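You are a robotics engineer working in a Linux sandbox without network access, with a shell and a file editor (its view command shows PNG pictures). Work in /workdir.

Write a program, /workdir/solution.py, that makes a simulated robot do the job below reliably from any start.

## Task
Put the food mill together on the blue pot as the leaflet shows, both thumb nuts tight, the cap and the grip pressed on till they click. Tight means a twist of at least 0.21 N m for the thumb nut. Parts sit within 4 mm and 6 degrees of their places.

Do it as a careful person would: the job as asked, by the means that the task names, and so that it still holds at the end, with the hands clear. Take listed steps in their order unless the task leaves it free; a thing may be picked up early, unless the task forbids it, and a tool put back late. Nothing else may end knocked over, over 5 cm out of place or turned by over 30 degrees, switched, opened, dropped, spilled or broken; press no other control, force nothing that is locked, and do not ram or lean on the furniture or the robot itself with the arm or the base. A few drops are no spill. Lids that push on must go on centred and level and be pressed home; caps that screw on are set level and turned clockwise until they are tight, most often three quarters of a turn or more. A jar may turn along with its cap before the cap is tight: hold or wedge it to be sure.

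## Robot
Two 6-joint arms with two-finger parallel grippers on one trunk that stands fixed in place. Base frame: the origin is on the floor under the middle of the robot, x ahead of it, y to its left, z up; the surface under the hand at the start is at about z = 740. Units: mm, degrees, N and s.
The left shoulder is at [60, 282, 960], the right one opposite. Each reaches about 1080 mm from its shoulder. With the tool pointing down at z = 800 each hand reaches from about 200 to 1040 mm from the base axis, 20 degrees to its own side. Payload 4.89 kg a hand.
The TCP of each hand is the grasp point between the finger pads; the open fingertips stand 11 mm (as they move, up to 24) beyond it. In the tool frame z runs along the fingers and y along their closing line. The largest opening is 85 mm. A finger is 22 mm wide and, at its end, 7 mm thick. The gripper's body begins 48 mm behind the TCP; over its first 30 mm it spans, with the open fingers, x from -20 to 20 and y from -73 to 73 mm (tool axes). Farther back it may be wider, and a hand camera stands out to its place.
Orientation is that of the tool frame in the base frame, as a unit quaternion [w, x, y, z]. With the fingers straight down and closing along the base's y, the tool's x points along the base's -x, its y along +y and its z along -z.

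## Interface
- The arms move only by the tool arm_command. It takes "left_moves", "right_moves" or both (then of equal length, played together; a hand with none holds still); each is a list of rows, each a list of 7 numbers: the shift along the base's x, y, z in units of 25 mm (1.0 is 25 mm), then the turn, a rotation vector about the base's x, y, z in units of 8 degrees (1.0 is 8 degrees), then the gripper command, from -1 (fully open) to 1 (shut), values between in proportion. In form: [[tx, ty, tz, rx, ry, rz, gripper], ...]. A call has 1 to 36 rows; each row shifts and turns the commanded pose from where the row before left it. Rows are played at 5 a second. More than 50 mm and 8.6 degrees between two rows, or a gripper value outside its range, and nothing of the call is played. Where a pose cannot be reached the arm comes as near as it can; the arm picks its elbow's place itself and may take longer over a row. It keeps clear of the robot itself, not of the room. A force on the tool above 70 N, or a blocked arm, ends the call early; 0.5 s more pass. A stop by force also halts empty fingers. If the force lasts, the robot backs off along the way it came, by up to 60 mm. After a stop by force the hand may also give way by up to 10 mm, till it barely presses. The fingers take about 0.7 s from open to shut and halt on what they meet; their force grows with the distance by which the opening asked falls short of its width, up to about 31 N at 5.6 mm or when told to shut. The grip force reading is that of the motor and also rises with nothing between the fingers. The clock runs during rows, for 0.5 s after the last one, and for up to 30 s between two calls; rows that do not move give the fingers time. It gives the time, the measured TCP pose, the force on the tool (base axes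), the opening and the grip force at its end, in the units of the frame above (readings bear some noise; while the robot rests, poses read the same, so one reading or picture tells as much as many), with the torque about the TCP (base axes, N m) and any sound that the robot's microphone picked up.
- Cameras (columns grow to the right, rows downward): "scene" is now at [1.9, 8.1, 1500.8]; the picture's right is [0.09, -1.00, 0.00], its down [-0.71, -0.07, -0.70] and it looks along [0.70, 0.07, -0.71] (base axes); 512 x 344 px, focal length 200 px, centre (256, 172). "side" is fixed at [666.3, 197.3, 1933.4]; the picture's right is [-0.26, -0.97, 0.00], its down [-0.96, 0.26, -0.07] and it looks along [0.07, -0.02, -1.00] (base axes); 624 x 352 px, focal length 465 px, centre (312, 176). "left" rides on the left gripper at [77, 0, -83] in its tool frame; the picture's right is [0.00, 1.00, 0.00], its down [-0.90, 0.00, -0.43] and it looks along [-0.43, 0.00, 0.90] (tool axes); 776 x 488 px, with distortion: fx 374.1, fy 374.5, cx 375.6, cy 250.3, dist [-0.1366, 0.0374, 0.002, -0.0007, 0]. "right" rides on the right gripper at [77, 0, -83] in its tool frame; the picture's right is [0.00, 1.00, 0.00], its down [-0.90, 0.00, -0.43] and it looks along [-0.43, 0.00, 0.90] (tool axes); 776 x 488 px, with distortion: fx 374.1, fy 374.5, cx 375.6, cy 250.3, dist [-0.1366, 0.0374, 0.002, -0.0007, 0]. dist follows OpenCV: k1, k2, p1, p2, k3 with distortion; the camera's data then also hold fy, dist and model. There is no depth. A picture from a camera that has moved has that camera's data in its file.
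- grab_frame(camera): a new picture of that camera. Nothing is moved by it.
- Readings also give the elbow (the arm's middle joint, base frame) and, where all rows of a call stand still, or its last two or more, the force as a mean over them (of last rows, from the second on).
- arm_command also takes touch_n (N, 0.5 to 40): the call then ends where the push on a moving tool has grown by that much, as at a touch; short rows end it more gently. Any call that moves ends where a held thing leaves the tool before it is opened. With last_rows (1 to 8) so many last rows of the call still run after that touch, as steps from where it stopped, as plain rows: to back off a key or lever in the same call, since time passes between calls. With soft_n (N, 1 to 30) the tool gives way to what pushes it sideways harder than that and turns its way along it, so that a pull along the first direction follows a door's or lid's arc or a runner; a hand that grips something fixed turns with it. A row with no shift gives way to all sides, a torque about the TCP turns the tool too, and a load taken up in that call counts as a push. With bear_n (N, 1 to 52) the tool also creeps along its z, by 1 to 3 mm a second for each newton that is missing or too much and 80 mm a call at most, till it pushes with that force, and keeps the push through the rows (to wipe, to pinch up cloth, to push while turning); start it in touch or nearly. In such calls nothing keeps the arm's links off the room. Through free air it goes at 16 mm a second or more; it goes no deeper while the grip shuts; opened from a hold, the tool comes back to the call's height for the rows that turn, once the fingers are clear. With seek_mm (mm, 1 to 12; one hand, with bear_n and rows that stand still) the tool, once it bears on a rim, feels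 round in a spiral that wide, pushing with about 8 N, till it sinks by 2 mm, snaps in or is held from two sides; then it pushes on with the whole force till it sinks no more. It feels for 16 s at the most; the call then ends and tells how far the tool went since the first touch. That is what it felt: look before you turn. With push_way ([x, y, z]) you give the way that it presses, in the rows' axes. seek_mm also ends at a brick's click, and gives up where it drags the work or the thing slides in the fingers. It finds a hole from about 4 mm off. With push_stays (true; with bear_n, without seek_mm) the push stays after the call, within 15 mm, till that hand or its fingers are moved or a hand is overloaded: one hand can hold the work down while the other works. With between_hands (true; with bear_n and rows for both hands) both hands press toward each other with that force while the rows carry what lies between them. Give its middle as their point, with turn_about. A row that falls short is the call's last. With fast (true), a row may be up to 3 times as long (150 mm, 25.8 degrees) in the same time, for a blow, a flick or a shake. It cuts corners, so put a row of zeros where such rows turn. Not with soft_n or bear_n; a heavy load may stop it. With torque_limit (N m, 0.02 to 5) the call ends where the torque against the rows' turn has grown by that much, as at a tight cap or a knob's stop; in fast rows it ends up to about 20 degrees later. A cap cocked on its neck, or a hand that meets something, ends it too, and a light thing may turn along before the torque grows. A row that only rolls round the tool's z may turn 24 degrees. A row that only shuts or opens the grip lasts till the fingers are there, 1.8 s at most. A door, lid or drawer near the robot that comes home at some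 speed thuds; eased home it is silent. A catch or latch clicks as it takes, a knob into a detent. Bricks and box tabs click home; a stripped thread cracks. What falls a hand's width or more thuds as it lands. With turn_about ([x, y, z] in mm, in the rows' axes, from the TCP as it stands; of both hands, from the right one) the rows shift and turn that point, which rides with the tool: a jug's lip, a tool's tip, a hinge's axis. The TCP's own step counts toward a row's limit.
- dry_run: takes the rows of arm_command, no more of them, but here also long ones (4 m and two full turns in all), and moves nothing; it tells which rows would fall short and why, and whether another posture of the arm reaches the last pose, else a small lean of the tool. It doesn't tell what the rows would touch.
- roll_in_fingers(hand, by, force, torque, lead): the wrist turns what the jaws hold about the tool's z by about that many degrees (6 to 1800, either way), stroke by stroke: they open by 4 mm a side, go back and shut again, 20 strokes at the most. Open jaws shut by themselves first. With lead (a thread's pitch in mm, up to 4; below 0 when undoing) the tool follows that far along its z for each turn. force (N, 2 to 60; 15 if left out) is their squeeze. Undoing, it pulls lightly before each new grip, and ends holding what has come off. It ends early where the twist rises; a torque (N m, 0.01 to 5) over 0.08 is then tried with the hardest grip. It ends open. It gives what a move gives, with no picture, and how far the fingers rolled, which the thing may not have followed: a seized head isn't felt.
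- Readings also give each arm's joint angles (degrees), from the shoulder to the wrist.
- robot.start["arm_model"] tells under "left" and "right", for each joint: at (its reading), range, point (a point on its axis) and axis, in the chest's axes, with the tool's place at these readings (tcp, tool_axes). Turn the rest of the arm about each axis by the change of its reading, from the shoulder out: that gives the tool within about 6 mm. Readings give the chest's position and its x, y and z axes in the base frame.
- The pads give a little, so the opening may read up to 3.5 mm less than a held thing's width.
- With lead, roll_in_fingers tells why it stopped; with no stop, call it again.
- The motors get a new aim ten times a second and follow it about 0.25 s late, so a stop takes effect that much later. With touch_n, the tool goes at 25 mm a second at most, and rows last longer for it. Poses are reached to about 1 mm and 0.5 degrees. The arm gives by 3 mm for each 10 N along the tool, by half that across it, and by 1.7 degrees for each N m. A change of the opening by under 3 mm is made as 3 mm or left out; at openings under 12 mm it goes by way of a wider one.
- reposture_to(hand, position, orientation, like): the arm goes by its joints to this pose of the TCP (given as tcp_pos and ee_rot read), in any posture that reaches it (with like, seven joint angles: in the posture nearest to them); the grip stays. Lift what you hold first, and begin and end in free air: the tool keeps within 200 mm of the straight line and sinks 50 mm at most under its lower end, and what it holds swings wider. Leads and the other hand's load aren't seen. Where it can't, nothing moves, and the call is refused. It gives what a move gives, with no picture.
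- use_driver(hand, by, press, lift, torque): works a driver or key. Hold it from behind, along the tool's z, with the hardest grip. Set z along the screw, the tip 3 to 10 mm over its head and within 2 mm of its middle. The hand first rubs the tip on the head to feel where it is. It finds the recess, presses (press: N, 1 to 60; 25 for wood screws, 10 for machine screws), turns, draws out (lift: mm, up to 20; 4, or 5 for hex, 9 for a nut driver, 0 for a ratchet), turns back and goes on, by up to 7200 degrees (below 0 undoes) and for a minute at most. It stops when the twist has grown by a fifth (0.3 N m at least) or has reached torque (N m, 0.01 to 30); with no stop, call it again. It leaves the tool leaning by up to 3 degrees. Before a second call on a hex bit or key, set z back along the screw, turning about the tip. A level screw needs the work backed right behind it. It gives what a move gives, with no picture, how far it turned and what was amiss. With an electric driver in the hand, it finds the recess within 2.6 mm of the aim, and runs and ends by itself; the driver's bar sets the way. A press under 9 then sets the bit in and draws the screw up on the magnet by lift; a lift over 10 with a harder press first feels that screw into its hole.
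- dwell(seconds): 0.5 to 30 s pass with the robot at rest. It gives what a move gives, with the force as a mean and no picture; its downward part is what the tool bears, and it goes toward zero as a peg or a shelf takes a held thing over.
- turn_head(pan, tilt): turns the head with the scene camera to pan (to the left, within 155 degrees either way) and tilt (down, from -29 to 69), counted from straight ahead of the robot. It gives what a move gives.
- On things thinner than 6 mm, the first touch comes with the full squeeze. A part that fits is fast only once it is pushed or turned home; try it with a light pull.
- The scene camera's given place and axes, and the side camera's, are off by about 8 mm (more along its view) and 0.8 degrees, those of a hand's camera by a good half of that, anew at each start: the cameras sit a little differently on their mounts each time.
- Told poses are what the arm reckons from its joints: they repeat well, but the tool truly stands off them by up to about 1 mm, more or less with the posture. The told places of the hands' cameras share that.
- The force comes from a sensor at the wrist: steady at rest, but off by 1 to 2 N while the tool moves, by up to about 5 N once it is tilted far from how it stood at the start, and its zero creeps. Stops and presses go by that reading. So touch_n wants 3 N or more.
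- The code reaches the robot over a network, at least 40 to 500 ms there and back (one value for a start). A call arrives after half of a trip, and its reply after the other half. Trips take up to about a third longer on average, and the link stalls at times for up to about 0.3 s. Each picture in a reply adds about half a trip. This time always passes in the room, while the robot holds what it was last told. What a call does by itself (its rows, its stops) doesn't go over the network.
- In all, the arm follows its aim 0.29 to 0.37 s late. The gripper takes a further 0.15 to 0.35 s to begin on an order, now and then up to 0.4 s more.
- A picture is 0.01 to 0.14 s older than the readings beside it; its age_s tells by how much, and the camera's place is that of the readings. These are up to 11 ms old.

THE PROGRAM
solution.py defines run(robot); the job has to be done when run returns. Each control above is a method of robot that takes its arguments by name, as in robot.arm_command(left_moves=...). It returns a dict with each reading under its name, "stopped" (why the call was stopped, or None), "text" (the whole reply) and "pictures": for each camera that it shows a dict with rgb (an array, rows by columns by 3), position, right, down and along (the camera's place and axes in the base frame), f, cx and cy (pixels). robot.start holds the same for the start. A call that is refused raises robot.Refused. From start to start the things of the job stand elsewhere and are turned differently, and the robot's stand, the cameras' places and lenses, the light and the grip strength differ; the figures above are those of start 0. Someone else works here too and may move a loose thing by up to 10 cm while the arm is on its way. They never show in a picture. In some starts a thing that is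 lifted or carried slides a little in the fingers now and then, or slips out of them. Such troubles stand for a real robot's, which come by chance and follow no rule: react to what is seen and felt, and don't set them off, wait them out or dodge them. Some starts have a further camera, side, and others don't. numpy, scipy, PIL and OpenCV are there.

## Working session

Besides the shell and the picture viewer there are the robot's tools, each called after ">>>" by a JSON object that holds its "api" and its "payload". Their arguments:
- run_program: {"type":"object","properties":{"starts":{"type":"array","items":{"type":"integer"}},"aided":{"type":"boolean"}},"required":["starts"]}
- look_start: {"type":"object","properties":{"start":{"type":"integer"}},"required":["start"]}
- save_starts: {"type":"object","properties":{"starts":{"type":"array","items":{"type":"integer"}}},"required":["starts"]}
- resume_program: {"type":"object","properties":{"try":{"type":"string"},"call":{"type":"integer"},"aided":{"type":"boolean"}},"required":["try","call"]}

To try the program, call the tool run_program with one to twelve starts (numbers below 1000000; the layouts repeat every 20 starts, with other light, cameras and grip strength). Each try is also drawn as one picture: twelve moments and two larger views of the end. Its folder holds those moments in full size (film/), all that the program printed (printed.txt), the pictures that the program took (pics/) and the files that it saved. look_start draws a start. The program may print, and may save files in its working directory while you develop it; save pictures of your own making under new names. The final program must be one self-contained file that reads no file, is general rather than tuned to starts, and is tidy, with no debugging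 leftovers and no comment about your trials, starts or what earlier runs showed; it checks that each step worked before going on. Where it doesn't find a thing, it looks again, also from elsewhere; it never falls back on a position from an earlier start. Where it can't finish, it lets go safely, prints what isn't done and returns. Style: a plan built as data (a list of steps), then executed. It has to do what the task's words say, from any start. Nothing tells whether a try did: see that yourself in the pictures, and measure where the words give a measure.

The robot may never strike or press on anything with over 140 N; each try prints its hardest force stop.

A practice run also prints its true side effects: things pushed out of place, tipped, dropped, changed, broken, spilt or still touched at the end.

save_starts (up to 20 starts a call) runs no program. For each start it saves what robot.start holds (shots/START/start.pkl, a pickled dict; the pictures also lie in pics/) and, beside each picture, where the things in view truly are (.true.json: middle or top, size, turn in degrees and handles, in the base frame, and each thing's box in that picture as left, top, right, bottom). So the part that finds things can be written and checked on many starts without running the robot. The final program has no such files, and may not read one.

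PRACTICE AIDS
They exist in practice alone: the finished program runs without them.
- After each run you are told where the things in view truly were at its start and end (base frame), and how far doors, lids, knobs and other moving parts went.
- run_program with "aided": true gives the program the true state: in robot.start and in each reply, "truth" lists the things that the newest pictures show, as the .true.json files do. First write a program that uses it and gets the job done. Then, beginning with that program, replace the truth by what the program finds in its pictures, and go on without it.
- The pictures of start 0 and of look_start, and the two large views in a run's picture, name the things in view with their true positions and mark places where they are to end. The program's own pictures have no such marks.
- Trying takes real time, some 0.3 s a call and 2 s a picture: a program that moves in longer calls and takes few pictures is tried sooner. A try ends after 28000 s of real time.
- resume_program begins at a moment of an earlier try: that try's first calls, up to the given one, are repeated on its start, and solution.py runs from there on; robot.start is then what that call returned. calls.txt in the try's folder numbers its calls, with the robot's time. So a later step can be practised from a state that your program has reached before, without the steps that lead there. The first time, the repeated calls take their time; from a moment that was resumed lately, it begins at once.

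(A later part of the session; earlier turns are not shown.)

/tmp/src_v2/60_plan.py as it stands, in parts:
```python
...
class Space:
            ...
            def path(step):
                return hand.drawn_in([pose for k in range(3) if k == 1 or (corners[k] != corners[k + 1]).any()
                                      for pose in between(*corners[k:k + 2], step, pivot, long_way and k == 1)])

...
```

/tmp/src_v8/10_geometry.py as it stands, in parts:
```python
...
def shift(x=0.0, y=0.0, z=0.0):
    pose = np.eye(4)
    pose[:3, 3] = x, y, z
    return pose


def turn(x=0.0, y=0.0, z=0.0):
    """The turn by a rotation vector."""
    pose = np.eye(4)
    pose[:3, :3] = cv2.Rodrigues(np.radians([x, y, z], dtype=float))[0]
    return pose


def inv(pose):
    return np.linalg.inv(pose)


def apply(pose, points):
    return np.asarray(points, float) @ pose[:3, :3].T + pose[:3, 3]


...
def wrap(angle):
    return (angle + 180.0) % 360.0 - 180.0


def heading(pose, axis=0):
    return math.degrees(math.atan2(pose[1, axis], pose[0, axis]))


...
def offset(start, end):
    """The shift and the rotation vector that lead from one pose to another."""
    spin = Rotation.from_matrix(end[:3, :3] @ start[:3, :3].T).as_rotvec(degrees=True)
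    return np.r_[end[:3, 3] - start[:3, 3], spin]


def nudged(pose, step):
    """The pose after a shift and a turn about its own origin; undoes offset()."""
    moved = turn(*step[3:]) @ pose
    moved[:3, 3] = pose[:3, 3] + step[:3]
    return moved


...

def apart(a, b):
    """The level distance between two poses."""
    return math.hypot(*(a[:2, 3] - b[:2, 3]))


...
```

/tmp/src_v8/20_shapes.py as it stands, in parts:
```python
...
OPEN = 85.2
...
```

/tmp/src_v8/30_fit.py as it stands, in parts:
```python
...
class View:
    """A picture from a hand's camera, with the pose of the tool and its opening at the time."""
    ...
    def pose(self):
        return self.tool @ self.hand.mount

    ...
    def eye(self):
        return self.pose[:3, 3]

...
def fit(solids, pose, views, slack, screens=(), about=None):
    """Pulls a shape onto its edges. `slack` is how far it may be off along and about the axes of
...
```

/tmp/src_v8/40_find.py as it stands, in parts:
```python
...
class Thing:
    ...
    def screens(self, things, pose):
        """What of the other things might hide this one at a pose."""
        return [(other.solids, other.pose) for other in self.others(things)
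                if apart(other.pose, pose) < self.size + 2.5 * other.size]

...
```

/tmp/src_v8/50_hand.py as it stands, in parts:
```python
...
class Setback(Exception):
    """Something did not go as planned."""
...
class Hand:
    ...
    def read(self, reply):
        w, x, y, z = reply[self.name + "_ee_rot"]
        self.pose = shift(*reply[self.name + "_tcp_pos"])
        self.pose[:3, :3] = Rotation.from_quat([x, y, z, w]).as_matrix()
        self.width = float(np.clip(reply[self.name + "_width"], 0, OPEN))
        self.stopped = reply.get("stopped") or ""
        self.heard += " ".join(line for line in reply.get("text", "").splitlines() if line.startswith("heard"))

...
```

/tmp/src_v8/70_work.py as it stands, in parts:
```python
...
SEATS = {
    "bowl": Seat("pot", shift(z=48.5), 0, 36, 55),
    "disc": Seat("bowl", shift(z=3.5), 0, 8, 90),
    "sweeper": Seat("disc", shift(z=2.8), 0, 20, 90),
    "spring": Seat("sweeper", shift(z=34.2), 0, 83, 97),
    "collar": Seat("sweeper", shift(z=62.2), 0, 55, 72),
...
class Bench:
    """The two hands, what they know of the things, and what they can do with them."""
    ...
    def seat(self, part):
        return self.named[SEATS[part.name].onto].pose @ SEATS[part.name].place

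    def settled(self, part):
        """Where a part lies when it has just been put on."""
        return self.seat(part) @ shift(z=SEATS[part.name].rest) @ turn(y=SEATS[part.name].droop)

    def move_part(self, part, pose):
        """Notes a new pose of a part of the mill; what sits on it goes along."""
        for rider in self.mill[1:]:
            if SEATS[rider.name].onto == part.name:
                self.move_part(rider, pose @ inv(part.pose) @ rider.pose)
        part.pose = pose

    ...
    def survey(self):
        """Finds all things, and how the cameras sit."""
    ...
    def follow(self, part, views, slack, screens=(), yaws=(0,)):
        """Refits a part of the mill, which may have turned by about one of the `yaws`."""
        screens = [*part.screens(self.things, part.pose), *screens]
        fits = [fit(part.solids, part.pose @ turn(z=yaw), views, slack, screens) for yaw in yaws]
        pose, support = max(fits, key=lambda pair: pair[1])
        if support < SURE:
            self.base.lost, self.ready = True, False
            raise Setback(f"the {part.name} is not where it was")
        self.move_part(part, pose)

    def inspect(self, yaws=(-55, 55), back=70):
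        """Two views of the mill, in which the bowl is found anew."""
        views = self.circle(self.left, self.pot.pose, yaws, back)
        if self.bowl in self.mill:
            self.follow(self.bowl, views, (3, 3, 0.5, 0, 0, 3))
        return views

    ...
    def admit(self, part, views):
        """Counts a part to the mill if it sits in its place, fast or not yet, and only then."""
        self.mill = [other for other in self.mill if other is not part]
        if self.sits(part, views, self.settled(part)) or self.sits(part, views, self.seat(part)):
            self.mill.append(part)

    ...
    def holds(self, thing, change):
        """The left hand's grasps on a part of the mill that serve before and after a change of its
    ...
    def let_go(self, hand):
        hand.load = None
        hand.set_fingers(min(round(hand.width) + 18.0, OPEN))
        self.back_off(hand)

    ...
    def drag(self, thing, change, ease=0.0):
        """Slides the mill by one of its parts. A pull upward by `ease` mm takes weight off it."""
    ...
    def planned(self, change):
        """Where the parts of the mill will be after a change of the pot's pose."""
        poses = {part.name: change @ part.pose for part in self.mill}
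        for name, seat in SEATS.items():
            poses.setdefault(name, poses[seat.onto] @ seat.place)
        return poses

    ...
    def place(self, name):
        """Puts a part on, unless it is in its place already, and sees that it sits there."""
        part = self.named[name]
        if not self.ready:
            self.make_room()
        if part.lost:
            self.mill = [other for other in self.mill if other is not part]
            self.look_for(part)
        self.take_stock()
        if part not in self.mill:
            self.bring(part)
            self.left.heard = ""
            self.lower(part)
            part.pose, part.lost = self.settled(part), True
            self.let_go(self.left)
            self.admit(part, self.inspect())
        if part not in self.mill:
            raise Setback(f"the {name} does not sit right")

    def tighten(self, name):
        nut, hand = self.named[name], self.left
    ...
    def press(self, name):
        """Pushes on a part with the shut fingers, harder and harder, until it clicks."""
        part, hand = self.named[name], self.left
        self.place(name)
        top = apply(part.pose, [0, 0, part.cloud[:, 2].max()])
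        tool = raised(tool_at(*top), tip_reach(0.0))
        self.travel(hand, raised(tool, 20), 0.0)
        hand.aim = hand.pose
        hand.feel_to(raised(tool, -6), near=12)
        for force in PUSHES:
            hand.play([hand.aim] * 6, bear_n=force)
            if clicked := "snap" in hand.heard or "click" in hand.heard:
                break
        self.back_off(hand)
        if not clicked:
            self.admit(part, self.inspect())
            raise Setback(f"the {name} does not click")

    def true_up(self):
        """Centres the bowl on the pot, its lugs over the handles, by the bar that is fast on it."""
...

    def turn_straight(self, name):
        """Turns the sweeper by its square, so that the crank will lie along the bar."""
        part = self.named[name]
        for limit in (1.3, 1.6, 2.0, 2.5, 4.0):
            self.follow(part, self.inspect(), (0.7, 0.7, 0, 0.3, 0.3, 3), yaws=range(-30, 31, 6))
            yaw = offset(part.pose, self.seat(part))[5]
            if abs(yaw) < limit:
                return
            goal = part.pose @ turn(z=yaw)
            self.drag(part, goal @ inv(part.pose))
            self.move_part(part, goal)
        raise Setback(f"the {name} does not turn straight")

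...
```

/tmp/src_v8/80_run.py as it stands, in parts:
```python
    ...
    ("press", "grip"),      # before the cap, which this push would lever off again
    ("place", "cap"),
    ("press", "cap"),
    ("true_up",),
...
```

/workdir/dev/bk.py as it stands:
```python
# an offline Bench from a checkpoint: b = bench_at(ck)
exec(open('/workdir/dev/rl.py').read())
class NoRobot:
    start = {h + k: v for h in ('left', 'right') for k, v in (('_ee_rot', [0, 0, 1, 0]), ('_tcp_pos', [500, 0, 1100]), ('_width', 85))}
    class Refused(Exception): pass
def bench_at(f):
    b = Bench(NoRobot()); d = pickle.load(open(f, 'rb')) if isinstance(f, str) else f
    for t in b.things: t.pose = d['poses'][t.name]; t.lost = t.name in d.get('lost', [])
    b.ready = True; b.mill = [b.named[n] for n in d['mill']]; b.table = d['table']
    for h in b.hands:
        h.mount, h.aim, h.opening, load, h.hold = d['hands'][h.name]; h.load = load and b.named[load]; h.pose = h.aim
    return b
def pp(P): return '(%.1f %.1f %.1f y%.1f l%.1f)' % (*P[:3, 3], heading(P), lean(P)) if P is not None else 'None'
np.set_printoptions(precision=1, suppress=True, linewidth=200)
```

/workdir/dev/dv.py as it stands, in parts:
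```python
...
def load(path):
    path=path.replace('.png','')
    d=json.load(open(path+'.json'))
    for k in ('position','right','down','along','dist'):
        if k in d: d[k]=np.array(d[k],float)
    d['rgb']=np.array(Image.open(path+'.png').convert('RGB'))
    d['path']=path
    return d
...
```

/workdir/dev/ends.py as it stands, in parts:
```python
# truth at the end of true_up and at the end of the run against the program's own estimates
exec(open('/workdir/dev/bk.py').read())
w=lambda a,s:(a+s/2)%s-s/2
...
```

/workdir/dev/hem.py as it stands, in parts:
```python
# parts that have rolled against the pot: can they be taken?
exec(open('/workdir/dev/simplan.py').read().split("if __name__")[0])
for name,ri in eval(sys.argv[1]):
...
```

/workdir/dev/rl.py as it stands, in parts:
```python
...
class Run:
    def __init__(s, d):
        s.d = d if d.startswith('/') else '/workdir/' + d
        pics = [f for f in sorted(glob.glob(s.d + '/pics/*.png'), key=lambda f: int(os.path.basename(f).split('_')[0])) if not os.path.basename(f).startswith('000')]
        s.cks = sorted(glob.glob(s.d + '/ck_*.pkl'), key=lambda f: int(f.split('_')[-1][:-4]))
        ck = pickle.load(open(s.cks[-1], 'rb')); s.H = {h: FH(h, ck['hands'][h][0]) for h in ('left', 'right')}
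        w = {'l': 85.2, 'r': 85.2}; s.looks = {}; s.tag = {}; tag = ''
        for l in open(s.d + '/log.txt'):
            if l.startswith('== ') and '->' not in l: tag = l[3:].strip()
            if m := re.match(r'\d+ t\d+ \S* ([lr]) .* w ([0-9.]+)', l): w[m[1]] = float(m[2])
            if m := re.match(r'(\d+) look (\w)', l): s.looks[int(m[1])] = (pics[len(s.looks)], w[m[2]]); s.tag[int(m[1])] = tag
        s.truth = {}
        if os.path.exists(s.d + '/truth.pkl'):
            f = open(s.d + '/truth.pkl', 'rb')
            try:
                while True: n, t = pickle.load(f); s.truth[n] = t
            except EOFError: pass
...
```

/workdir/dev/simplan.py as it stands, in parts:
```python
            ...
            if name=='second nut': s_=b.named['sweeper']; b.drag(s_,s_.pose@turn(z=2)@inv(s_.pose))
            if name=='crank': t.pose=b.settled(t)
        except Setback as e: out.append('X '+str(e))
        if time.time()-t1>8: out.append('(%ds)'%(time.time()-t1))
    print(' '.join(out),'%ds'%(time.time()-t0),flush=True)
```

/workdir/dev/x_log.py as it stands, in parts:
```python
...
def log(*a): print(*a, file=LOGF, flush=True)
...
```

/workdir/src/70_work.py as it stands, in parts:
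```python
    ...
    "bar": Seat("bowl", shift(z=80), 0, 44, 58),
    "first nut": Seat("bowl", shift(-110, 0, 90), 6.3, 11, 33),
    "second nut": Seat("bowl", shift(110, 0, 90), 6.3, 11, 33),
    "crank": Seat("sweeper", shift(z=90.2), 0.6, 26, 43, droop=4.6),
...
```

```bash
cd /workdir; export OMP_NUM_THREADS=1 OPENBLAS_NUM_THREADS=1; cat > dev/replay.py <<'E'
# the looks of an unaided run, with cameras calibrated by its own survey: b, V = replay(dir)
exec(open('/workdir/dev/bk.py').read())
def replay(d):
    b=Bench(NoRobot()); H={h.name:h for h in b.hands}
    F=[f for f in sorted(glob.glob(d+'/pics/*.png')) if not os.path.basename(f).startswith('000')]
    def view(f,w=OPEN): return View(dv.load(f),H[f.split('_')[-1][:-4]],w)
    V=[view(f) for f in F[:8]]; b.tour=lambda s:V; b.survey()
    return b,F,view
E
cat > /tmp/t7.py <<'E'
exec(open('/workdir/dev/replay.py').read())
k=sys.argv[1]; row=[float(x) for l in open('/tmp/e25.txt') if l.startswith(k) for x in l.split()]
b,F,view=replay('/workdir/runs/025_start'+k)
P=shift(row[1],row[2],740)@turn(z=row[7]); b.pot.pose=P
poses=b.planned(np.eye(4))
for n,p in poses.items(): b.named[n].pose=p
prev=None
for f in F[-40:]:
    v=view(f,40.)
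    if v.hand.name!='left' or apart(v.tool,P)>140: continue
    back=apart(v.tool,P)
    if v.tool[2,3]<990 : print(f[-12:-9],'low',pp(v.tool)); continue
    v=view(f)
    out=[]
    for n,sl in (('bar',(3,3,1,0,0,3)),('sweeper',(2,2,0,0,0,3)),('crank',(2,2,2,1,3,4))):
        t=b.named[n]; others=[o for o in b.things if o.name in('bowl','bar','collar','spring','first nut','second nut')]
        p,s=fit(t.solids,poses[n],[v],sl,t.screens(others,t.pose)); out.append('%s %.1f %.1f y%.1f s%.2f'%(n[:3],*p[:2,3],heading(p),s))
    print(f[-12:-9],'yaw %4.0f'%wrap(heading(v.tool)+180),' | '.join(out))
E
python3 /tmp/t7.py 9016 > /tmp/a.txt & python3 /tmp/t7.py 9014 > /tmp/b.txt; wait; cat /tmp/a.txt; echo; cat /tmp/b.txt
```

```text
196 low (792.3 284.6 981.3 y-172.9 l179.9)
207 yaw  -55 bar 811.9 175.7 y-79.5 s0.75 | swe 812.1 176.0 y-78.1 s0.83 | cra 810.4 170.7 y-79.9 s0.30
209 yaw   55 bar 811.7 176.4 y-79.6 s0.82 | swe 811.5 176.2 y-78.7 s0.75 | cra 805.8 168.6 y-80.1 s0.40
216 low (831.3 67.1 937.4 y160.7 l179.7)
225 yaw  -55 bar 811.6 169.8 y-77.3 s0.73 | swe 812.3 170.6 y-76.1 s0.84 | cra 809.8 170.0 y-77.5 s0.33
227 yaw   55 bar 811.7 169.8 y-77.4 s0.79 | swe 811.8 170.8 y-76.8 s0.78 | cra 804.5 169.5 y-78.0 s0.40
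229 low (835.2 62.2 980.7 y162.6 l179.8)
239 yaw  -55 bar 807.3 169.0 y-75.9 s0.66 | swe 806.1 169.4 y-83.7 s0.68 | cra 805.6 171.5 y-75.7 s0.35
242 yaw   55 bar 807.8 169.8 y-76.0 s0.73 | swe 806.0 169.6 y-81.7 s0.73 | cra 804.2 171.8 y-79.3 s0.28
244 yaw  -90 bar 807.5 168.1 y-76.0 s0.59 | swe 806.6 168.5 y-83.1 s0.76 | cra 812.4 172.7 y-77.1 s0.36
246 yaw   90 bar 807.0 169.5 y-76.0 s0.70 | swe 805.6 169.0 y-83.0 s0.70 | cra 806.1 169.2 y-76.2 s0.29
248 low (797.1 213.0 965.1 y104.1 l179.7)
256 yaw  -90 bar 808.5 171.1 y-85.0 s0.83 | swe 807.7 169.9 y-84.2 s0.78 | cra 808.5 170.5 y-80.7 s0.37
258 yaw   90 bar 808.5 170.5 y-85.0 s0.84 | swe 807.2 171.2 y-81.9 s0.82 | cra 808.4 170.4 y-83.9 s0.30
260 yaw  -55 bar 808.8 170.6 y-84.9 s0.81 | swe 807.5 171.0 y-82.8 s0.81 | cra 806.9 171.8 y-85.4 s0.34
263 yaw   55 bar 808.9 170.7 y-85.0 s0.84 | swe 807.3 171.5 y-83.0 s0.86 | cra 802.9 171.6 y-85.2 s0.32
265 low (807.9 171.4 984.7 y97.0 l179.7)
273 yaw  -55 bar 809.2 170.8 y-84.9 s0.83 | swe 807.8 170.7 y-83.6 s0.85 | cra 807.1 171.8 y-85.5 s0.34
275 yaw   55 bar 808.8 170.8 y-85.0 s0.83 | swe 807.1 171.1 y-83.9 s0.84 | cra 802.5 171.3 y-85.1 s0.33
282 low (806.2 168.5 954.0 y-83.9 l179.7)
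289 yaw  -55 bar 810.1 171.0 y-83.9 s0.56 | swe 807.5 170.9 y-83.4 s0.75 | cra 808.4 170.1 y-84.9 s0.83
291 yaw   55 bar 808.9 170.6 y-85.0 s0.69 | swe 807.2 171.2 y-83.6 s0.76 | cra 807.5 170.7 y-85.5 s0.85
312 low (816.2 91.8 982.9 y170.4 l175.5)
322 yaw  -55 bar 808.6 173.1 y-84.8 s0.68 | swe 808.4 173.9 y-80.5 s0.75 | cra 810.5 171.2 y-83.0 s0.59
325 yaw   55 bar 808.8 171.0 y-84.7 s0.63 | swe 808.0 174.1 y-80.8 s0.71 | cra 809.1 173.2 y-84.3 s0.69
339 low (806.8 171.8 958.9 y171.7 l179.6)
345 yaw  -55 bar 808.7 173.1 y-84.8 s0.66 | swe 808.5 173.7 y-80.6 s0.69 | cra 809.3 172.1 y-82.5 s0.52
347 yaw   55 bar 809.1 170.9 y-84.8 s0.65 | swe 808.3 174.0 y-80.7 s0.61 | cra 808.8 172.6 y-83.3 s0.63
357 yaw  -90 bar 808.6 173.2 y-84.6 s0.71 | swe 808.8 172.8 y-83.9 s0.63 | cra 809.1 171.9 y-80.2 s0.66
359 yaw   90 bar 808.3 172.2 y-84.8 s0.62 | swe 808.2 173.7 y-80.1 s0.57 | cra 808.4 172.1 y-81.1 s0.45
361 low (803.9 217.5 965.2 y94.9 l179.6)
369 yaw  -90 bar 808.2 171.4 y-84.3 s0.75 | swe 808.5 171.0 y-83.7 s0.62 | cra 808.7 170.8 y-79.7 s0.67
371 yaw   90 bar 807.9 174.4 y-84.5 s0.62 | swe 807.9 171.8 y-79.6 s0.57 | cra 808.1 170.7 y-80.6 s0.49
373 yaw  -55 bar 808.6 170.7 y-84.4 s0.62 | swe 808.5 171.7 y-80.1 s0.69 | cra 808.5 171.2 y-80.9 s0.54
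375 yaw   55 bar 808.8 170.6 y-84.5 s0.63 | swe 808.3 172.0 y-80.5 s0.66 | cra 808.5 171.2 y-81.1 s0.63

153 yaw   55 bar 797.0 217.3 y-91.3 s0.76 | swe 796.9 216.9 y-91.5 s0.83 | cra 792.1 218.1 y-91.9 s0.33
161 low (801.4 325.8 936.4 y-166.8 l179.8)
167 yaw  -55 bar 797.1 217.2 y-91.4 s0.75 | swe 796.9 216.8 y-91.2 s0.86 | cra 790.8 216.1 y-91.7 s0.42
170 yaw   55 bar 797.4 216.4 y-91.4 s0.75 | swe 797.1 216.1 y-91.6 s0.82 | cra 792.2 217.7 y-91.9 s0.34
172 low (799.7 326.4 980.4 y178.7 l179.8)
183 yaw  -55 bar 800.5 217.0 y-90.1 s0.75 | swe 800.9 216.9 y-89.4 s0.82 | cra 794.1 216.5 y-90.6 s0.43
185 yaw   55 bar 800.9 217.2 y-90.1 s0.79 | swe 801.3 216.6 y-89.7 s0.86 | cra 794.7 217.7 y-90.1 s0.29
192 low (800.7 107.2 936.1 y165.2 l179.8)
199 yaw  -55 bar 800.2 217.0 y-90.3 s0.76 | swe 800.6 217.0 y-89.4 s0.82 | cra 793.7 216.7 y-90.7 s0.45
201 yaw   55 bar 800.4 217.1 y-90.2 s0.77 | swe 800.8 216.5 y-89.8 s0.87 | cra 794.1 217.5 y-90.3 s0.33
203 low (799.5 106.2 980.8 y164.6 l179.8)
214 yaw  -55 bar 794.8 218.1 y-88.7 s0.74 | swe 793.5 217.4 y-85.9 s0.89 | cra 789.1 216.9 y-88.8 s0.39
216 yaw   55 bar 794.9 217.9 y-88.6 s0.79 | swe 793.7 217.0 y-85.8 s0.82 | cra 790.1 217.8 y-89.2 s0.28
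218 yaw  -90 bar 794.0 217.2 y-88.7 s0.75 | swe 793.2 217.3 y-85.8 s0.87 | cra 792.9 217.8 y-89.5 s0.50
220 yaw   90 bar 794.4 219.1 y-88.6 s0.75 | swe 793.8 216.6 y-85.4 s0.84 | cra 796.4 217.2 y-87.8 s0.36
222 yaw  -55 bar 794.9 218.2 y-88.7 s0.75 | swe 793.6 217.7 y-85.8 s0.92 | cra 789.5 216.9 y-89.1 s0.43
224 yaw   55 bar 794.9 217.9 y-88.6 s0.75 | swe 793.7 217.1 y-85.8 s0.82 | cra 790.2 218.6 y-89.2 s0.32
226 low (792.5 216.5 984.1 y94.1 l179.7)
235 yaw  -55 bar 794.9 218.2 y-88.7 s0.77 | swe 794.3 217.5 y-87.6 s0.89 | cra 789.4 216.8 y-88.9 s0.42
237 yaw   55 bar 795.1 217.7 y-88.6 s0.76 | swe 794.3 217.0 y-87.7 s0.84 | cra 790.1 218.0 y-89.0 s0.32
244 low (794.6 218.5 951.5 y-88.0 l179.3)
251 yaw  -55 bar 797.8 219.1 y-88.7 s0.56 | swe 794.3 217.9 y-87.3 s0.83 | cra 795.2 217.6 y-89.5 s0.87
253 yaw   55 bar 794.7 215.8 y-88.5 s0.64 | swe 794.2 217.3 y-87.5 s0.78 | cra 794.7 217.3 y-89.0 s0.86
273 low (799.3 140.3 983.5 y167.2 l176.1)
279 yaw  -55 bar 797.7 219.3 y-88.7 s0.52 | swe 794.1 217.5 y-87.0 s0.82 | cra 795.0 216.9 y-88.9 s0.85
281 yaw   55 bar 794.9 215.8 y-88.5 s0.64 | swe 794.3 217.4 y-86.9 s0.73 | cra 794.9 216.7 y-88.6 s0.73
306 low (796.4 218.7 956.4 y-177.7 l179.6)
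313 yaw  -55 bar 797.6 218.2 y-88.7 s0.51 | swe 794.0 217.3 y-86.6 s0.73 | cra 795.0 216.9 y-88.9 s0.65
315 yaw   55 bar 794.8 217.8 y-88.6 s0.64 | swe 794.2 217.2 y-86.7 s0.72 | cra 795.0 216.5 y-88.5 s0.63
325 yaw  -90 bar 794.3 217.5 y-88.6 s0.69 | swe 794.0 217.4 y-86.7 s0.79 | cra 794.1 216.8 y-88.6 s0.78
327 yaw   90 bar 794.7 217.8 y-88.7 s0.43 | swe 794.4 216.8 y-86.4 s0.73 | cra 796.1 216.7 y-91.8 s0.40
329 yaw  -55 bar 796.2 217.4 y-87.5 s0.48 | swe 794.3 217.3 y-86.9 s0.73 | cra 794.8 217.0 y-87.5 s0.67
331 yaw   55 bar 795.1 217.6 y-88.6 s0.64 | swe 794.5 216.9 y-86.9 s0.69 | cra 795.3 216.2 y-87.5 s0.63
```

```bash
cd /workdir; export OMP_NUM_THREADS=1 OPENBLAS_NUM_THREADS=1; cat > /tmp/t8.py <<'E'
exec(open('/workdir/dev/replay.py').read())
for k in sys.argv[2:]:
    row=[float(x) for l in open('/tmp/e%s.txt'%sys.argv[1][1:]) if l.startswith(k) for x in l.split()]
    b,F,view=replay('/workdir/runs/%s_start%s'%(sys.argv[1],k))
    b.pot.pose=shift(row[1],row[2],740)@turn(z=row[7]); poses=b.planned(np.eye(4)); P=b.pot.pose
    G=np.array(row[4:]).reshape(-1,4); n1,n2=G[7],G[8]; u=n1[:2]-n2[:2]; u/=np.linalg.norm(u); u*=np.sign(u@P[:2,0]); c=(n1[:2]+n2[:2])/2
    true=(G[9][:2]-c)@[-u[1],u[0]]
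    pairs=[]; V=[(f,view(f)) for f in F[-26:]]
    for (f,v),(g,w) in zip(V,V[1:]):
        if v.hand.name==w.hand.name=='left' and apart(v.tool,P)<100 and apart(w.tool,P)<100 and abs(wrap(heading(v.tool)+180)+55)<3 and abs(wrap(heading(w.tool)+180)-55)<3: pairs.append((f[-12:-9],[v,w]))
    out=[]
    for j,(tag,views) in enumerate(pairs[-3:]):
        for n,p in poses.items(): b.named[n].pose=p; b.named[n].lost=False
        b.mill=[b.pot]+[b.named[n] for n in SEATS]; crank,grip,cap=[b.named[n] for n in('crank','grip','cap')]
        if j<2:
            b.move_part(crank,b.settled(crank)); grip.pose=b.settled(grip)
            if j==0: cap.pose=shift(0,0,0)
            else: grip.pose=b.seat(grip)
        b.follow(b.bowl,views,(3,3,.5,0,0,3))
        r=[]
        for d in (0,-5,5):
            p,s=fit(grip.solids,grip.pose@shift(y=d),views,(2,4,1,1,1,0),grip.screens(b.things,grip.pose),about=grip.pose); r.append('%.1f/%.2f'%(apply(inv(b.bowl.pose)@p,grip.middle)[1],s))
        p,s=max([fit(crank.solids,crank.pose@turn(z=y),views,(.7,.7,0,.3,.3,3),crank.screens(b.things,crank.pose)) for y in range(-12,13,6)],key=lambda q:q[1])
        out.append(tag+' '+' '.join(r)+' cr %.1f/%.2f'%(apply(inv(b.bowl.pose)@p,[70,0,30])[1],s))
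    print(k,'true %.1f'%true,' | '.join(out),flush=True)
E
python3 /tmp/t8.py 025 9012 9013 9014 9015 9016 9017 > /tmp/a.txt 2>&1 & python3 /tmp/t8.py 025 9018 9019 9020 9024 9028 9029 > /tmp/b.txt 2>&1; wait; cat /tmp/a.txt /tmp/b.txt
```

```text
9012 true 1.3 320 0.7/0.70 0.7/0.71 0.7/0.70 cr 0.9/0.90 | 343 1.2/0.71 1.2/0.71 1.2/0.71 cr 0.9/0.90 | 358 0.9/0.68 0.9/0.68 0.9/0.68 cr 0.1/0.89
9013 true -0.4 278 -0.6/0.69 -0.5/0.69 -0.5/0.69 cr -0.6/0.88 | 300 -0.2/0.70 -0.3/0.70 -0.3/0.69 cr -0.1/0.89 | 316 -0.6/0.68 -0.6/0.69 -0.6/0.69 cr -0.7/0.88
9014 true 3.0 279 2.6/0.78 2.6/0.77 2.6/0.77 cr 2.7/0.93 | 313 3.4/0.75 3.3/0.76 3.5/0.75 cr 2.4/0.92 | 329 2.3/0.78 2.2/0.78 2.4/0.80 cr 1.9/0.91
9015 true 1.3 355 2.0/0.77 2.0/0.78 2.0/0.77 cr 1.6/0.90 | 378 2.2/0.74 2.2/0.73 2.2/0.74 cr 1.8/0.91 | 393 1.3/0.73 1.3/0.75 1.3/0.74 cr 0.8/0.91
9016 true 5.8 322 2.6/0.63 2.9/0.59 2.7/0.60 cr 5.8/0.67 | 345 5.0/0.79 5.0/0.79 5.0/0.77 cr 4.9/0.92 | 373 5.4/0.77 5.4/0.77 5.4/0.77 cr 4.9/0.93
9017 true -1.3 362 -1.5/0.73 -1.5/0.74 -1.5/0.74 cr -1.7/0.88 | 384 -1.6/0.72 -1.6/0.71 -1.6/0.71 cr -1.7/0.87 | 426 -1.2/0.69 -1.3/0.67 -1.2/0.67 cr -1.9/0.84
9018 true 2.4 389 1.5/0.77 1.5/0.76 1.5/0.77 cr 1.8/0.89 | 411 2.2/0.72 2.2/0.72 2.2/0.71 cr 1.7/0.89 | 425 1.7/0.78 1.7/0.79 1.7/0.79 cr 1.3/0.89
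9019 true 0.6 307 -1.2/0.79 -1.3/0.79 -1.2/0.79 cr -1.5/0.86 | 329 -1.8/0.77 -1.7/0.75 -1.8/0.76 cr -1.4/0.89 | 345 -0.1/0.78 -0.2/0.78 -0.1/0.78 cr -0.9/0.90
9020 true -0.8 314 -0.7/0.80 -0.7/0.81 -0.7/0.80 cr -0.7/0.92 | 337 -0.5/0.75 -0.5/0.76 -0.4/0.73 cr -0.1/0.91 | 352 -0.9/0.77 -0.9/0.78 -0.9/0.80 cr -1.1/0.91
9024 true -0.6 349 -0.7/0.76 -0.7/0.76 -0.7/0.76 cr -0.2/0.91 | 370 0.1/0.74 0.1/0.73 0.1/0.73 cr 0.1/0.93 | 386 -0.3/0.72 -0.3/0.71 -0.3/0.71 cr -0.7/0.91
9028 true 1.5 344 0.5/0.75 0.5/0.75 0.5/0.74 cr 0.7/0.94 | 380 1.0/0.74 1.0/0.74 1.0/0.74 cr 0.7/0.92 | 395 0.8/0.74 0.8/0.75 0.8/0.76 cr 0.5/0.91
9029 true -1.9 328 -1.3/0.79 -1.3/0.79 -1.3/0.79 cr -1.1/0.92 | 351 -1.1/0.76 -1.1/0.76 -1.1/0.76 cr -1.1/0.91 | 367 -2.0/0.76 -2.0/0.76 -2.0/0.76 cr -2.5/0.91
```

```bash
cd /workdir; cat runs/0{17,18,19,20,21,23,24}_*/log.txt | grep "SETBACK" | sed 's/.*: //' | sort | uniq -c | sort -rn | head -50; echo; for f in runs/0{19,20,23,24}_*/log.txt; do awk -v f=$f '/^== lower/{p=$3} /seek_mm/{print f, p}' $f; done | awk '{print $2}' | sort | uniq -c; sed -n '268,275p' runs/025_start9016/calls.txt
```

```text
     20 no clear way
     19 the bar does not sit right
     18 the spring slipped out of the fingers
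     16 the bowl slipped out of the fingers
     15 the disc slipped out of the fingers
     15 no way to take the second nut
     14 the bowl is nowhere to be seen
     14 the bar is nowhere to be seen
     13 the sweeper slipped out of the fingers
     13 the first nut slipped out of the fingers
     12 the spring is hemmed in
     12 the cap slipped out of the fingers
     12 the bar slipped out of the fingers
      9 the second nut slipped out of the fingers
      9 the second nut is nowhere to be seen
      9 the second nut is hemmed in
      9 the grip is nowhere to be seen
      9 the first nut is hemmed in
      9 the fingers missed the sweeper
      9 the crank slipped out of the fingers
      9 the crank is nowhere to be seen
      9 the collar slipped out of the fingers
      9 no way to take the spring
      8 the sweeper is not where it was
      8 the pot is nowhere to be seen
      8 the grip slipped out of the fingers
      8 the fingers met something at the spring
      8 the cap is nowhere to be seen
      7 the left arm falls short
      6 the fingers missed the disc
      6 the cap is hemmed in
      5 the second nut is not where it was
      5 the first nut is nowhere to be seen
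      4 the grip is not where it was
      4 the first nut is not where it was
      4 the fingers missed the spring
      4 the disc is not where it was
      3 the right arm falls short
      3 the fingers met something at the sweeper
      3 the crank is not where it was
      3 the bowl has shifted in the fingers
      2 the pot is not where it was
      2 the fingers missed the second nut
      2 the fingers missed the first nut
      2 the fingers missed the collar
      2 the fingers missed the cap
      2 the cap does not go on
      2 the bowl is not where it was
      2 the bar is not where it was
      2 the arm was blocked (arm near the robot's body); the commanded pose is now the measured one

      8 bar
      5 cap
      1 crank
     10 first
      7 second
      8 spring
      5 sweeper
268 1006.1 s arm_command
269 1006.2 s grab_frame
270 1007.9 s arm_command
271 1009.8 s arm_command
272 1022.2 s arm_command
273 1023.4 s arm_command
274 1029.2 s arm_command
275 1030.2 s arm_command
```

```bash
cd /workdir; export OMP_NUM_THREADS=1 OPENBLAS_NUM_THREADS=1; python3 - <<'E'
def sub(p,old,new):
    s=open(p).read(); assert s.count(old)==1,(old,s.count(old)); open(p,'w').write(s.replace(old,new))
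sub('src/10_geometry.py','''def apart(a, b):''','''def swung(pose, yaw):
    """The pose after a turn about the vertical through its origin."""
    return nudged(pose, np.array([0, 0, 0, 0, 0, yaw]))


def apart(a, b):''')
W='src/70_work.py'
sub(W,"fits = [fit(part.solids, part.pose @ turn(z=yaw), views, slack, screens) for yaw in yaws]","fits = [fit(part.solids, swung(part.pose, yaw), views, slack, screens) for yaw in yaws]")
sub(W,'''    def inspect(self, yaws=(-55, 55), back=70):''','''    def follow_turn(self, part, views):
        """Refits the sweeper or the crank, which turn freely."""
        self.follow(part, views, (0.7, 0.7, 0, 0.3, 0.3, 3), yaws=range(-30, 31, 6))

    def inspect(self, yaws=(-55, 55), back=70):''')
sub(W,'''            self.let_go(self.left)
            self.admit(part, self.inspect())
''','''            self.let_go(self.left)
            views = self.inspect()
            if name == "grip":
                self.follow_turn(self.named["crank"], views)
            self.admit(part, views)
''')
sub(W,'''            raise Setback(f"the {name} does not click")
''','''            raise Setback(f"the {name} does not click")
        part.pose = self.seat(part)
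''')
sub(W,'''    def turn_straight(self, name):
        """Turns the sweeper by its square, so that the crank will lie along the bar."""
        part = self.named[name]
        for limit in (1.3, 1.6, 2.0, 2.5, 4.0):
            self.follow(part, self.inspect(), (0.7, 0.7, 0, 0.3, 0.3, 3), yaws=range(-30, 31, 6))
            yaw = offset(part.pose, self.seat(part))[5]
            if abs(yaw) < limit:
                return
            goal = part.pose @ turn(z=yaw)
            self.drag(part, goal @ inv(part.pose))
''','''    def turn_straight(self, name):
        """Turns the sweeper by its square, or the crank by its grip, into line with the bar."""
        part, handle = self.named[name], self.named["grip" if name == "crank" else name]
        for limit in (1.2, 1.5, 2.0, 2.5, 4.0):
            self.follow_turn(part, self.inspect())
            yaw = offset(part.pose, self.bowl.pose)[5]
            if abs(yaw) < limit:
                return
            goal = swung(part.pose, yaw)
            self.drag(handle, goal @ inv(part.pose))
''')
sub('src/80_run.py','''    ("place", "cap"),
''','''    ("turn_straight", "crank"),
    ("place", "cap"),
''')
sub('dev/simplan.py','''            if name=='crank': t.pose=b.settled(t)
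''','''            if name=='crank': t.pose=b.settled(t)
            if name=='grip': c_=b.named['crank']; ch=swung(c_.pose,3)@inv(c_.pose); out.append('g%d'%len(b.holds(t,ch))); b.drag(t,ch)
''')
E
(python3 dev/simplan.py 'range(0,10)' 3 > /tmp/sp_a.txt 2>&1 &  python3 dev/simplan.py 'range(10,20)' 3 > /tmp/sp_b.txt 2>&1; wait); cat /tmp/sp_a.txt /tmp/sp_b.txt | sed 's/:.*swe:L cra/ cra/'; cat dev/x_chaos.py dev/mk.py
```

```text
0 cra:L gri:L45 gri:L g22 gri:L cap:L h2 bar:L 26s
1 cra:L gri:R45 gri:L g22 gri:L cap:L h2 bar:L 24s
2 cra:L gri:R45 gri:L g22 gri:L cap:L h2 bar:L 29s
3 cra:L gri:L45 gri:L g22 gri:L cap:L h2 bar:L 33s
4 cra:L gri:R45 gri:L g21 gri:L cap:L h2 bar:L 31s
5 cra:L gri:L45 gri:L g22 gri:L cap:L h2 bar:L 21s
6 cra:L gri:R45 gri:L g22 gri:L cap:L h2 bar:L 31s
7 cra:L gri:L gri:R69 gri:L g22 gri:L cap:L h2 bar:L 35s
8 cra:L gri:L49 gri:L g22 gri:L cap:R cap:L h2 bar:L 36s
9 cra:L gri:R35 gri:R69 gri:L g22 gri:L (10s) cap:L h2 bar:L 38s
10 cra:L gri:R45 gri:L g22 gri:L cap:L h2 bar:L 24s
11 cra:L gri:L45 gri:L g22 gri:L cap:L h2 bar:L 30s
12 cra:L gri:L45 gri:L g21 gri:L cap:L h2 bar:L 28s
13 cra:L gri:L45 gri:L g22 gri:L cap:L h2 bar:L 25s
14 cra:L gri:R45 gri:L g21 gri:L cap:L35 cap:L h2 bar:L 34s
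15 cra:L gri:L45 gri:L g22 gri:L cap:L h2 bar:L 30s
16 cra:L gri:L45 gri:L g22 gri:L cap:L h2 bar:L 28s
17 cra:L gri:L g22 gri:L cap:L h2 bar:L 38s
18 cra:R cra:L gri:R45 gri:L g22 gri:L cap:L h2 bar:L 26s
19 cra:L gri:L g21 gri:L cap:L h2 bar:L 32s
# fault injection for testing the recovery code (practice only): the fingers are opened on the way
import zlib
_play = Hand.play; DROPS = {}
def chaos_setup(robot, n_table, n_mill):
    rng = np.random.default_rng(zlib.crc32(robot.start['pictures']['left']['rgb'].tobytes()))
    names = list(rng.permutation(['disc', 'sweeper', 'spring', 'collar', 'bar', 'first nut', 'crank', 'grip', 'cap', 'bowl', 'second nut']))
    for k, n in enumerate(names[:n_table + n_mill]): DROPS[str(n)] = ('table' if k < n_table else 'mill', np.random.default_rng(rng.integers(1 << 30)))
    log('CHAOS', {k: v[0] for k, v in DROPS.items()})
def chaos_play(self, poses, opening=None, **options):
    load = self.load
    if load is None or options or len(poses) < 9 or load.name not in DROPS: return _play(self, poses, opening, **options)
    mode, rng = DROPS[load.name]; pot = BENCH.pot.pose
    d = np.array([apart(p @ self.hold, pot) for p in poses])
    ok = [k for k in range(3, len(poses)) if (d[k] > 130 + load.size * .5 and k < 16 if mode == 'table' else 25 < d[k] < 110)]
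    if not ok: return _play(self, poses, opening, **options)
    del DROPS[load.name]; k = int(rng.choice(ok)); _play(self, poses[:k + 1])
    if mode == 'table' and load.kind not in ('bowl',) and rng.random() < 0.5:
        a = rng.uniform(0, 6.283); t = rng.uniform(10, 30) * (0.5 if load.kind == 'bar' else 1)
        goal = self.drawn_in(nudged(self.aim, np.array([0, 0, rng.uniform(10, 40), t * math.cos(a), t * math.sin(a), 0])))
        up = self.drawn_in(raised(self.aim, goal[2, 3] - self.aim[2, 3]))
        way = np.array([*between(self.aim, up, 20), *between(up, goal, 20)])
        if self.spare(way, standing=True).min() > -6 and BENCH.space(load).gaps(self, way, np.vstack([hand_balls(round(self.width)), load_balls(load, self.hold)])).min() > 5: _play(self, list(way))
    log('== INJECTED drop of', load.name, mode, pp(self.aim @ self.hold))
    _play(self, [self.aim] * 4, min(self.width + 25, OPEN)); _play(self, [self.aim] * 4, 0.0)
Hand.play = chaos_play
_init = Bench.__init__
def chaos_init(self, robot):
    global BENCH
    _init(self, robot); BENCH = self; chaos_setup(robot, *CHAOS)
Bench.__init__ = chaos_init
# usage: mk.py [checkpoint.pkl ['hook code']] -> solution.py = src + harness (+ embedded checkpoint)
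import sys, glob, pickle, ast
t = open('/workdir/dev/x_run.py').read()
ck = sys.argv[1] if len(sys.argv) > 1 and sys.argv[1] != '-' else None
t = t.replace('STATE = %s', 'STATE = %r' % (ck and (int(ck.split('_')[-1][:-4]), open(ck, 'rb').read()),))
if len(sys.argv) > 2: t = t.replace('#HOOK', sys.argv[2])
s = ''.join(open(f).read() for f in sorted(glob.glob('/workdir/src/*.py'))) + open('/workdir/dev/x_log.py').read() + t
ast.parse(s); open('/workdir/solution.py', 'w').write(s); print(s.count('\n'), 'lines')
```

```bash
cd /workdir; cat > dev/x_swing.py <<'E'
_ts = Bench.turn_straight; SWUNG = []
def swing_test(self, name):
    if name == 'crank' and not SWUNG:
        SWUNG.append(1); c = self.named['crank']; rng = np.random.default_rng(int(c.pose[0, 3] * 1000))
        self.follow_turn(c, self.inspect()); a = rng.choice((-1, 1)) * rng.uniform(3, 16); log('== INJECTED swing', a)
        self.drag(self.named['grip'], swung(c.pose, a) @ inv(c.pose))
    return _ts(self, name)
Bench.turn_straight = swing_test
E
python3 dev/mk.py - "$(cat dev/x_chaos.py; echo; cat dev/x_swing.py; echo; echo 'CHAOS = (1, 0)')"; cat dev/x_run.py | head -40
```

```text
2235 lines

STATE = %s
FROM, TO = None, None
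def prepare(b): pass
#HOOK
def run(robot):
    b = Bench(Spy(robot)); plan = PLAN
    try:
        if STATE:
            restore(b, STATE); prepare(b)
            for h in b.hands: h.aim = h.pose
        for step in PLAN[PLAN.index(FROM) if FROM else 0:PLAN.index(TO) if TO else None]:
            if trouble := carry_out(b, *step):
                log('#### FAILED', step, trouble); print('FAILED', step, trouble); carry_out(b, 'recover'); carry_out(b, 'stand_clear'); break
        else: log('#### DONE'); save(b, 'end')
    except Exception:
        log(traceback.format_exc()); print('CRASH')
```

>>> {"api": "run_program", "payload": {"starts": [10008,10018,10017,10004,10003,10015], "aided": true}}

```text
start 10008: the program ran to its end; ended at 1481 s after 411 calls; force stops 0; side effects: none; picture: runs/026_start10008/film.png
truly, at the start (base frame, mm): blue enamel pot middle [908.0, 145.0, 783.0], turned -91.0 degrees; food mill bowl middle [913.0, 504.0, 790.0], turned 55.0 degrees; sieve disc middle [1003.0, -77.0, 752.0], turned -90.0 degrees; spiral sweeper middle [976.0, -234.0, 798.0], turned 65.0 degrees; coil spring middle [700.0, 159.0, 754.0], turned -97.0 degrees; white collar middle [777.0, 184.0, 746.0], turned 125.0 degrees; cross bar middle [737.0, -95.0, 748.0], turned -80.0 degrees; red crank middle [660.0, 86.0, 758.0], turned 92.0 degrees; thumb nut middle [736.0, 251.0, 748.0], turned -117.0 degrees; thumb nut middle [655.0, -109.0, 748.0], turned -2.0 degrees; wooden grip middle [758.0, 63.0, 754.0], turned -109.0 degrees; red cap middle [832.0, -146.0, 749.0], turned 51.0 degrees
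truly, at the end (base frame, mm): blue enamel pot middle [883.0, 172.0, 783.0], turned -106.0 degrees; food mill bowl middle [838.0, 185.0, 840.0], turned -106.0 degrees; sieve disc middle [882.0, 173.0, 804.0], turned -46.0 degrees; spiral sweeper middle [882.0, 172.0, 854.0], turned -106.0 degrees; coil spring middle [881.0, 173.0, 843.0], turned -141.0 degrees; white collar middle [882.0, 173.0, 863.0], turned 139.0 degrees; cross bar middle [882.0, 172.0, 877.0], turned 74.0 degrees; red crank middle [872.0, 139.0, 902.0], turned -106.0 degrees; thumb nut middle [912.0, 278.0, 888.0], turned -122.0 degrees; thumb nut middle [852.0, 66.0, 888.0], turned 100.0 degrees; wooden grip middle [862.0, 105.0, 917.0], turned 138.0 degrees; red cap middle [882.0, 172.0, 911.0], turned 64.0 degrees
At place sweeper: the sweeper is not where it was.
At place second nut: the second nut slipped out of the fingers.

start 10018: the program ran to its end; ended at 1458 s after 429 calls; force stops 0; side effects: none; picture: runs/026_start10018/film.png
truly, at the start (base frame, mm): blue enamel pot middle [904.0, 142.0, 783.0], turned -84.0 degrees; food mill bowl middle [1015.0, 456.0, 790.0], turned 0.0 degrees; sieve disc middle [936.0, -100.0, 752.0], turned -111.0 degrees; spiral sweeper middle [934.0, -309.0, 798.0], turned 110.0 degrees; coil spring middle [735.0, 163.0, 754.0], turned 145.0 degrees; white collar middle [688.0, -107.0, 746.0], turned 166.0 degrees; cross bar middle [807.0, -206.0, 748.0], turned -89.0 degrees; red crank middle [728.0, -184.0, 758.0], turned 145.0 degrees; thumb nut middle [693.0, -13.0, 748.0], turned -157.0 degrees; thumb nut middle [775.0, 325.0, 748.0], turned 15.0 degrees; wooden grip middle [675.0, -282.0, 754.0], turned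 148.0 degrees; red cap middle [758.0, -66.0, 749.0], turned 6.0 degrees
truly, at the end (base frame, mm): blue enamel pot middle [863.0, 151.0, 783.0], turned -104.0 degrees; food mill bowl middle [819.0, 162.0, 840.0], turned -104.0 degrees; sieve disc middle [863.0, 152.0, 804.0], turned 84.0 degrees; spiral sweeper middle [864.0, 151.0, 854.0], turned -103.0 degrees; coil spring middle [864.0, 151.0, 843.0], turned 128.0 degrees; white collar middle [864.0, 151.0, 863.0], turned -177.0 degrees; cross bar middle [863.0, 150.0, 877.0], turned -104.0 degrees; red crank middle [855.0, 117.0, 902.0], turned -103.0 degrees; thumb nut middle [890.0, 258.0, 888.0], turned -165.0 degrees; thumb nut middle [837.0, 44.0, 888.0], turned -15.0 degrees; wooden grip middle [847.0, 82.0, 916.0], turned -155.0 degrees; red cap middle [864.0, 151.0, 911.0], turned 25.0 degrees
At make_room: the disc slipped out of the fingers.

start 10017: the program ran to its end; ended at 1375 s after 426 calls; force stops 0; side effects: none; picture: runs/026_start10017/film.png
truly, at the start (base frame, mm): blue enamel pot middle [900.0, 149.0, 783.0], turned 86.0 degrees; food mill bowl middle [929.0, 485.0, 790.0], turned -91.0 degrees; sieve disc middle [910.0, -76.0, 752.0], turned -92.0 degrees; spiral sweeper middle [932.0, -227.0, 798.0], turned 0.0 degrees; coil spring middle [733.0, 399.0, 754.0], turned 123.0 degrees; white collar middle [759.0, -35.0, 746.0], turned 102.0 degrees; cross bar middle [774.0, -210.0, 748.0], turned 99.0 degrees; red crank middle [659.0, -42.0, 758.0], turned 102.0 degrees; thumb nut middle [725.0, 159.0, 748.0], turned 12.0 degrees; thumb nut middle [671.0, 139.0, 748.0], turned 13.0 degrees; wooden grip middle [744.0, 57.0, 755.0], turned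 50.0 degrees; red cap middle [721.0, 210.0, 749.0], turned -86.0 degrees
truly, at the end (base frame, mm): blue enamel pot middle [870.0, 162.0, 783.0], turned 71.0 degrees; food mill bowl middle [827.0, 177.0, 840.0], turned -109.0 degrees; sieve disc middle [870.0, 163.0, 804.0], turned -108.0 degrees; spiral sweeper middle [870.0, 163.0, 854.0], turned -110.0 degrees; coil spring middle [869.0, 163.0, 843.0], turned 109.0 degrees; white collar middle [870.0, 163.0, 863.0], turned 112.0 degrees; cross bar middle [870.0, 163.0, 877.0], turned -108.0 degrees; red crank middle [858.0, 130.0, 902.0], turned -110.0 degrees; thumb nut middle [906.0, 266.0, 888.0], turned 63.0 degrees; thumb nut middle [834.0, 58.0, 888.0], turned 106.0 degrees; wooden grip middle [846.0, 96.0, 917.0], turned 129.0 degrees; red cap middle [870.0, 163.0, 911.0], turned -44.0 degrees
At place second nut: the second nut slipped out of the fingers.

start 10004: the program ran to its end; ended at 1351 s after 383 calls; force stops 0; side effects: none; picture: runs/026_start10004/film.png
truly, at the start (base frame, mm): blue enamel pot middle [888.0, 183.0, 783.0], turned 86.0 degrees; food mill bowl middle [778.0, 556.0, 790.0], turned 129.0 degrees; sieve disc middle [908.0, -54.0, 751.0], turned -2.0 degrees; spiral sweeper middle [893.0, -197.0, 798.0], turned -97.0 degrees; coil spring middle [735.0, 175.0, 754.0], turned 170.0 degrees; white collar middle [635.0, 158.0, 746.0], turned 180.0 degrees; cross bar middle [694.0, -180.0, 748.0], turned -63.0 degrees; red crank middle [691.0, 54.0, 758.0], turned 87.0 degrees; thumb nut middle [741.0, 260.0, 748.0], turned 81.0 degrees; thumb nut middle [580.0, -64.0, 748.0], turned -8.0 degrees; wooden grip middle [891.0, -370.0, 755.0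], turned -66.0 degrees; red cap middle [623.0, 18.0, 749.0], turned 85.0 degrees
truly, at the end (base frame, mm): blue enamel pot middle [882.0, 190.0, 783.0], turned 80.0 degrees; food mill bowl middle [836.0, 198.0, 840.0], turned -101.0 degrees; sieve disc middle [881.0, 190.0, 804.0], turned 80.0 degrees; spiral sweeper middle [881.0, 191.0, 854.0], turned -101.0 degrees; coil spring middle [880.0, 190.0, 843.0], turned -33.0 degrees; white collar middle [881.0, 190.0, 863.0], turned 170.0 degrees; cross bar middle [882.0, 190.0, 877.0], turned 79.0 degrees; red crank middle [875.0, 156.0, 902.0], turned -100.0 degrees; thumb nut middle [901.0, 298.0, 888.0], turned 55.0 degrees; thumb nut middle [861.0, 81.0, 888.0], turned -2.0 degrees; wooden grip middle [868.0, 121.0, 917.0], turned -164.0 degrees; red cap middle [881.0, 191.0, 911.0], turned 104.0 degrees
At place second nut: the second nut slipped out of the fingers.
At turn_straight crank: no hold on the grip.

start 10003: the program ran to its end; ended at 1298 s after 401 calls; force stops 0; side effects: none; picture: runs/026_start10003/film.png
truly, at the start (base frame, mm): blue enamel pot middle [822.0, 210.0, 783.0], turned -93.0 degrees; food mill bowl middle [758.0, 574.0, 790.0], turned 178.0 degrees; sieve disc middle [861.0, -57.0, 752.0], turned -94.0 degrees; spiral sweeper middle [835.0, -268.0, 798.0], turned -139.0 degrees; coil spring middle [609.0, 338.0, 754.0], turned 91.0 degrees; white collar middle [578.0, 147.0, 746.0], turned 108.0 degrees; cross bar middle [705.0, -100.0, 748.0], turned -90.0 degrees; red crank middle [644.0, 165.0, 758.0], turned 109.0 degrees; thumb nut middle [687.0, 320.0, 748.0], turned 27.0 degrees; thumb nut middle [629.0, 267.0, 748.0], turned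 -38.0 degrees; wooden grip middle [614.0, -132.0, 754.0], turned 164.0 degrees; red cap middle [654.0, -13.0, 749.0], turned 131.0 degrees
truly, at the end (base frame, mm): blue enamel pot middle [821.0, 211.0, 783.0], turned -93.0 degrees; food mill bowl middle [776.0, 212.0, 840.0], turned -92.0 degrees; sieve disc middle [822.0, 211.0, 804.0], turned -39.0 degrees; spiral sweeper middle [822.0, 211.0, 854.0], turned -93.0 degrees; coil spring middle [822.0, 211.0, 843.0], turned 89.0 degrees; white collar middle [822.0, 212.0, 863.0], turned 104.0 degrees; cross bar middle [822.0, 210.0, 877.0], turned -92.0 degrees; red crank middle [821.0, 176.0, 902.0], turned -93.0 degrees; thumb nut middle [817.0, 100.0, 888.0], turned -20.0 degrees; thumb nut middle [826.0, 320.0, 888.0], turned -56.0 degrees; wooden grip middle [819.0, 140.0, 917.0], turned -180.0 degrees; red cap middle [822.0, 211.0, 911.0], turned 138.0 degrees
At place sweeper: the sweeper is not where it was.
At place cap: the cap slipped out of the fingers.

start 10015: the program ran to its end; ended at 1285 s after 383 calls; force stops 0; side effects: none; picture: runs/026_start10015/film.png
truly, at the start (base frame, mm): blue enamel pot middle [807.0, 100.0, 783.0], turned -87.0 degrees; food mill bowl middle [802.0, 443.0, 790.0], turned -177.0 degrees; sieve disc middle [800.0, -162.0, 752.0], turned -100.0 degrees; spiral sweeper middle [851.0, -365.0, 798.0], turned -10.0 degrees; coil spring middle [697.0, -95.0, 754.0], turned -124.0 degrees; white collar middle [599.0, -207.0, 746.0], turned 87.0 degrees; cross bar middle [696.0, -376.0, 748.0], turned 105.0 degrees; red crank middle [610.0, -81.0, 758.0], turned -90.0 degrees; thumb nut middle [618.0, 49.0, 748.0], turned -163.0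 degrees; thumb nut middle [672.0, -22.0, 748.0], turned 105.0 degrees; wooden grip middle [664.0, -163.0, 754.0], turned -158.0 degrees; red cap middle [533.0, 118.0, 749.0], turned -144.0 degrees
truly, at the end (base frame, mm): blue enamel pot middle [806.0, 99.0, 783.0], turned -87.0 degrees; food mill bowl middle [761.0, 97.0, 840.0], turned -87.0 degrees; sieve disc middle [806.0, 99.0, 804.0], turned 166.0 degrees; spiral sweeper middle [807.0, 99.0, 854.0], turned -87.0 degrees; coil spring middle [808.0, 99.0, 843.0], turned -124.0 degrees; white collar middle [808.0, 99.0, 863.0], turned 121.0 degrees; cross bar middle [807.0, 100.0, 877.0], turned 93.0 degrees; red crank middle [809.0, 64.0, 902.0], turned -87.0 degrees; thumb nut middle [802.0, 209.0, 888.0], turned 176.0 degrees; thumb nut middle [812.0, -11.0, 888.0], turned 87.0 degrees; wooden grip middle [811.0, 28.0, 916.0], turned -169.0 degrees; red cap middle [807.0, 99.0, 911.0], turned -138.0 degrees
At place disc: the disc slipped out of the fingers.
```

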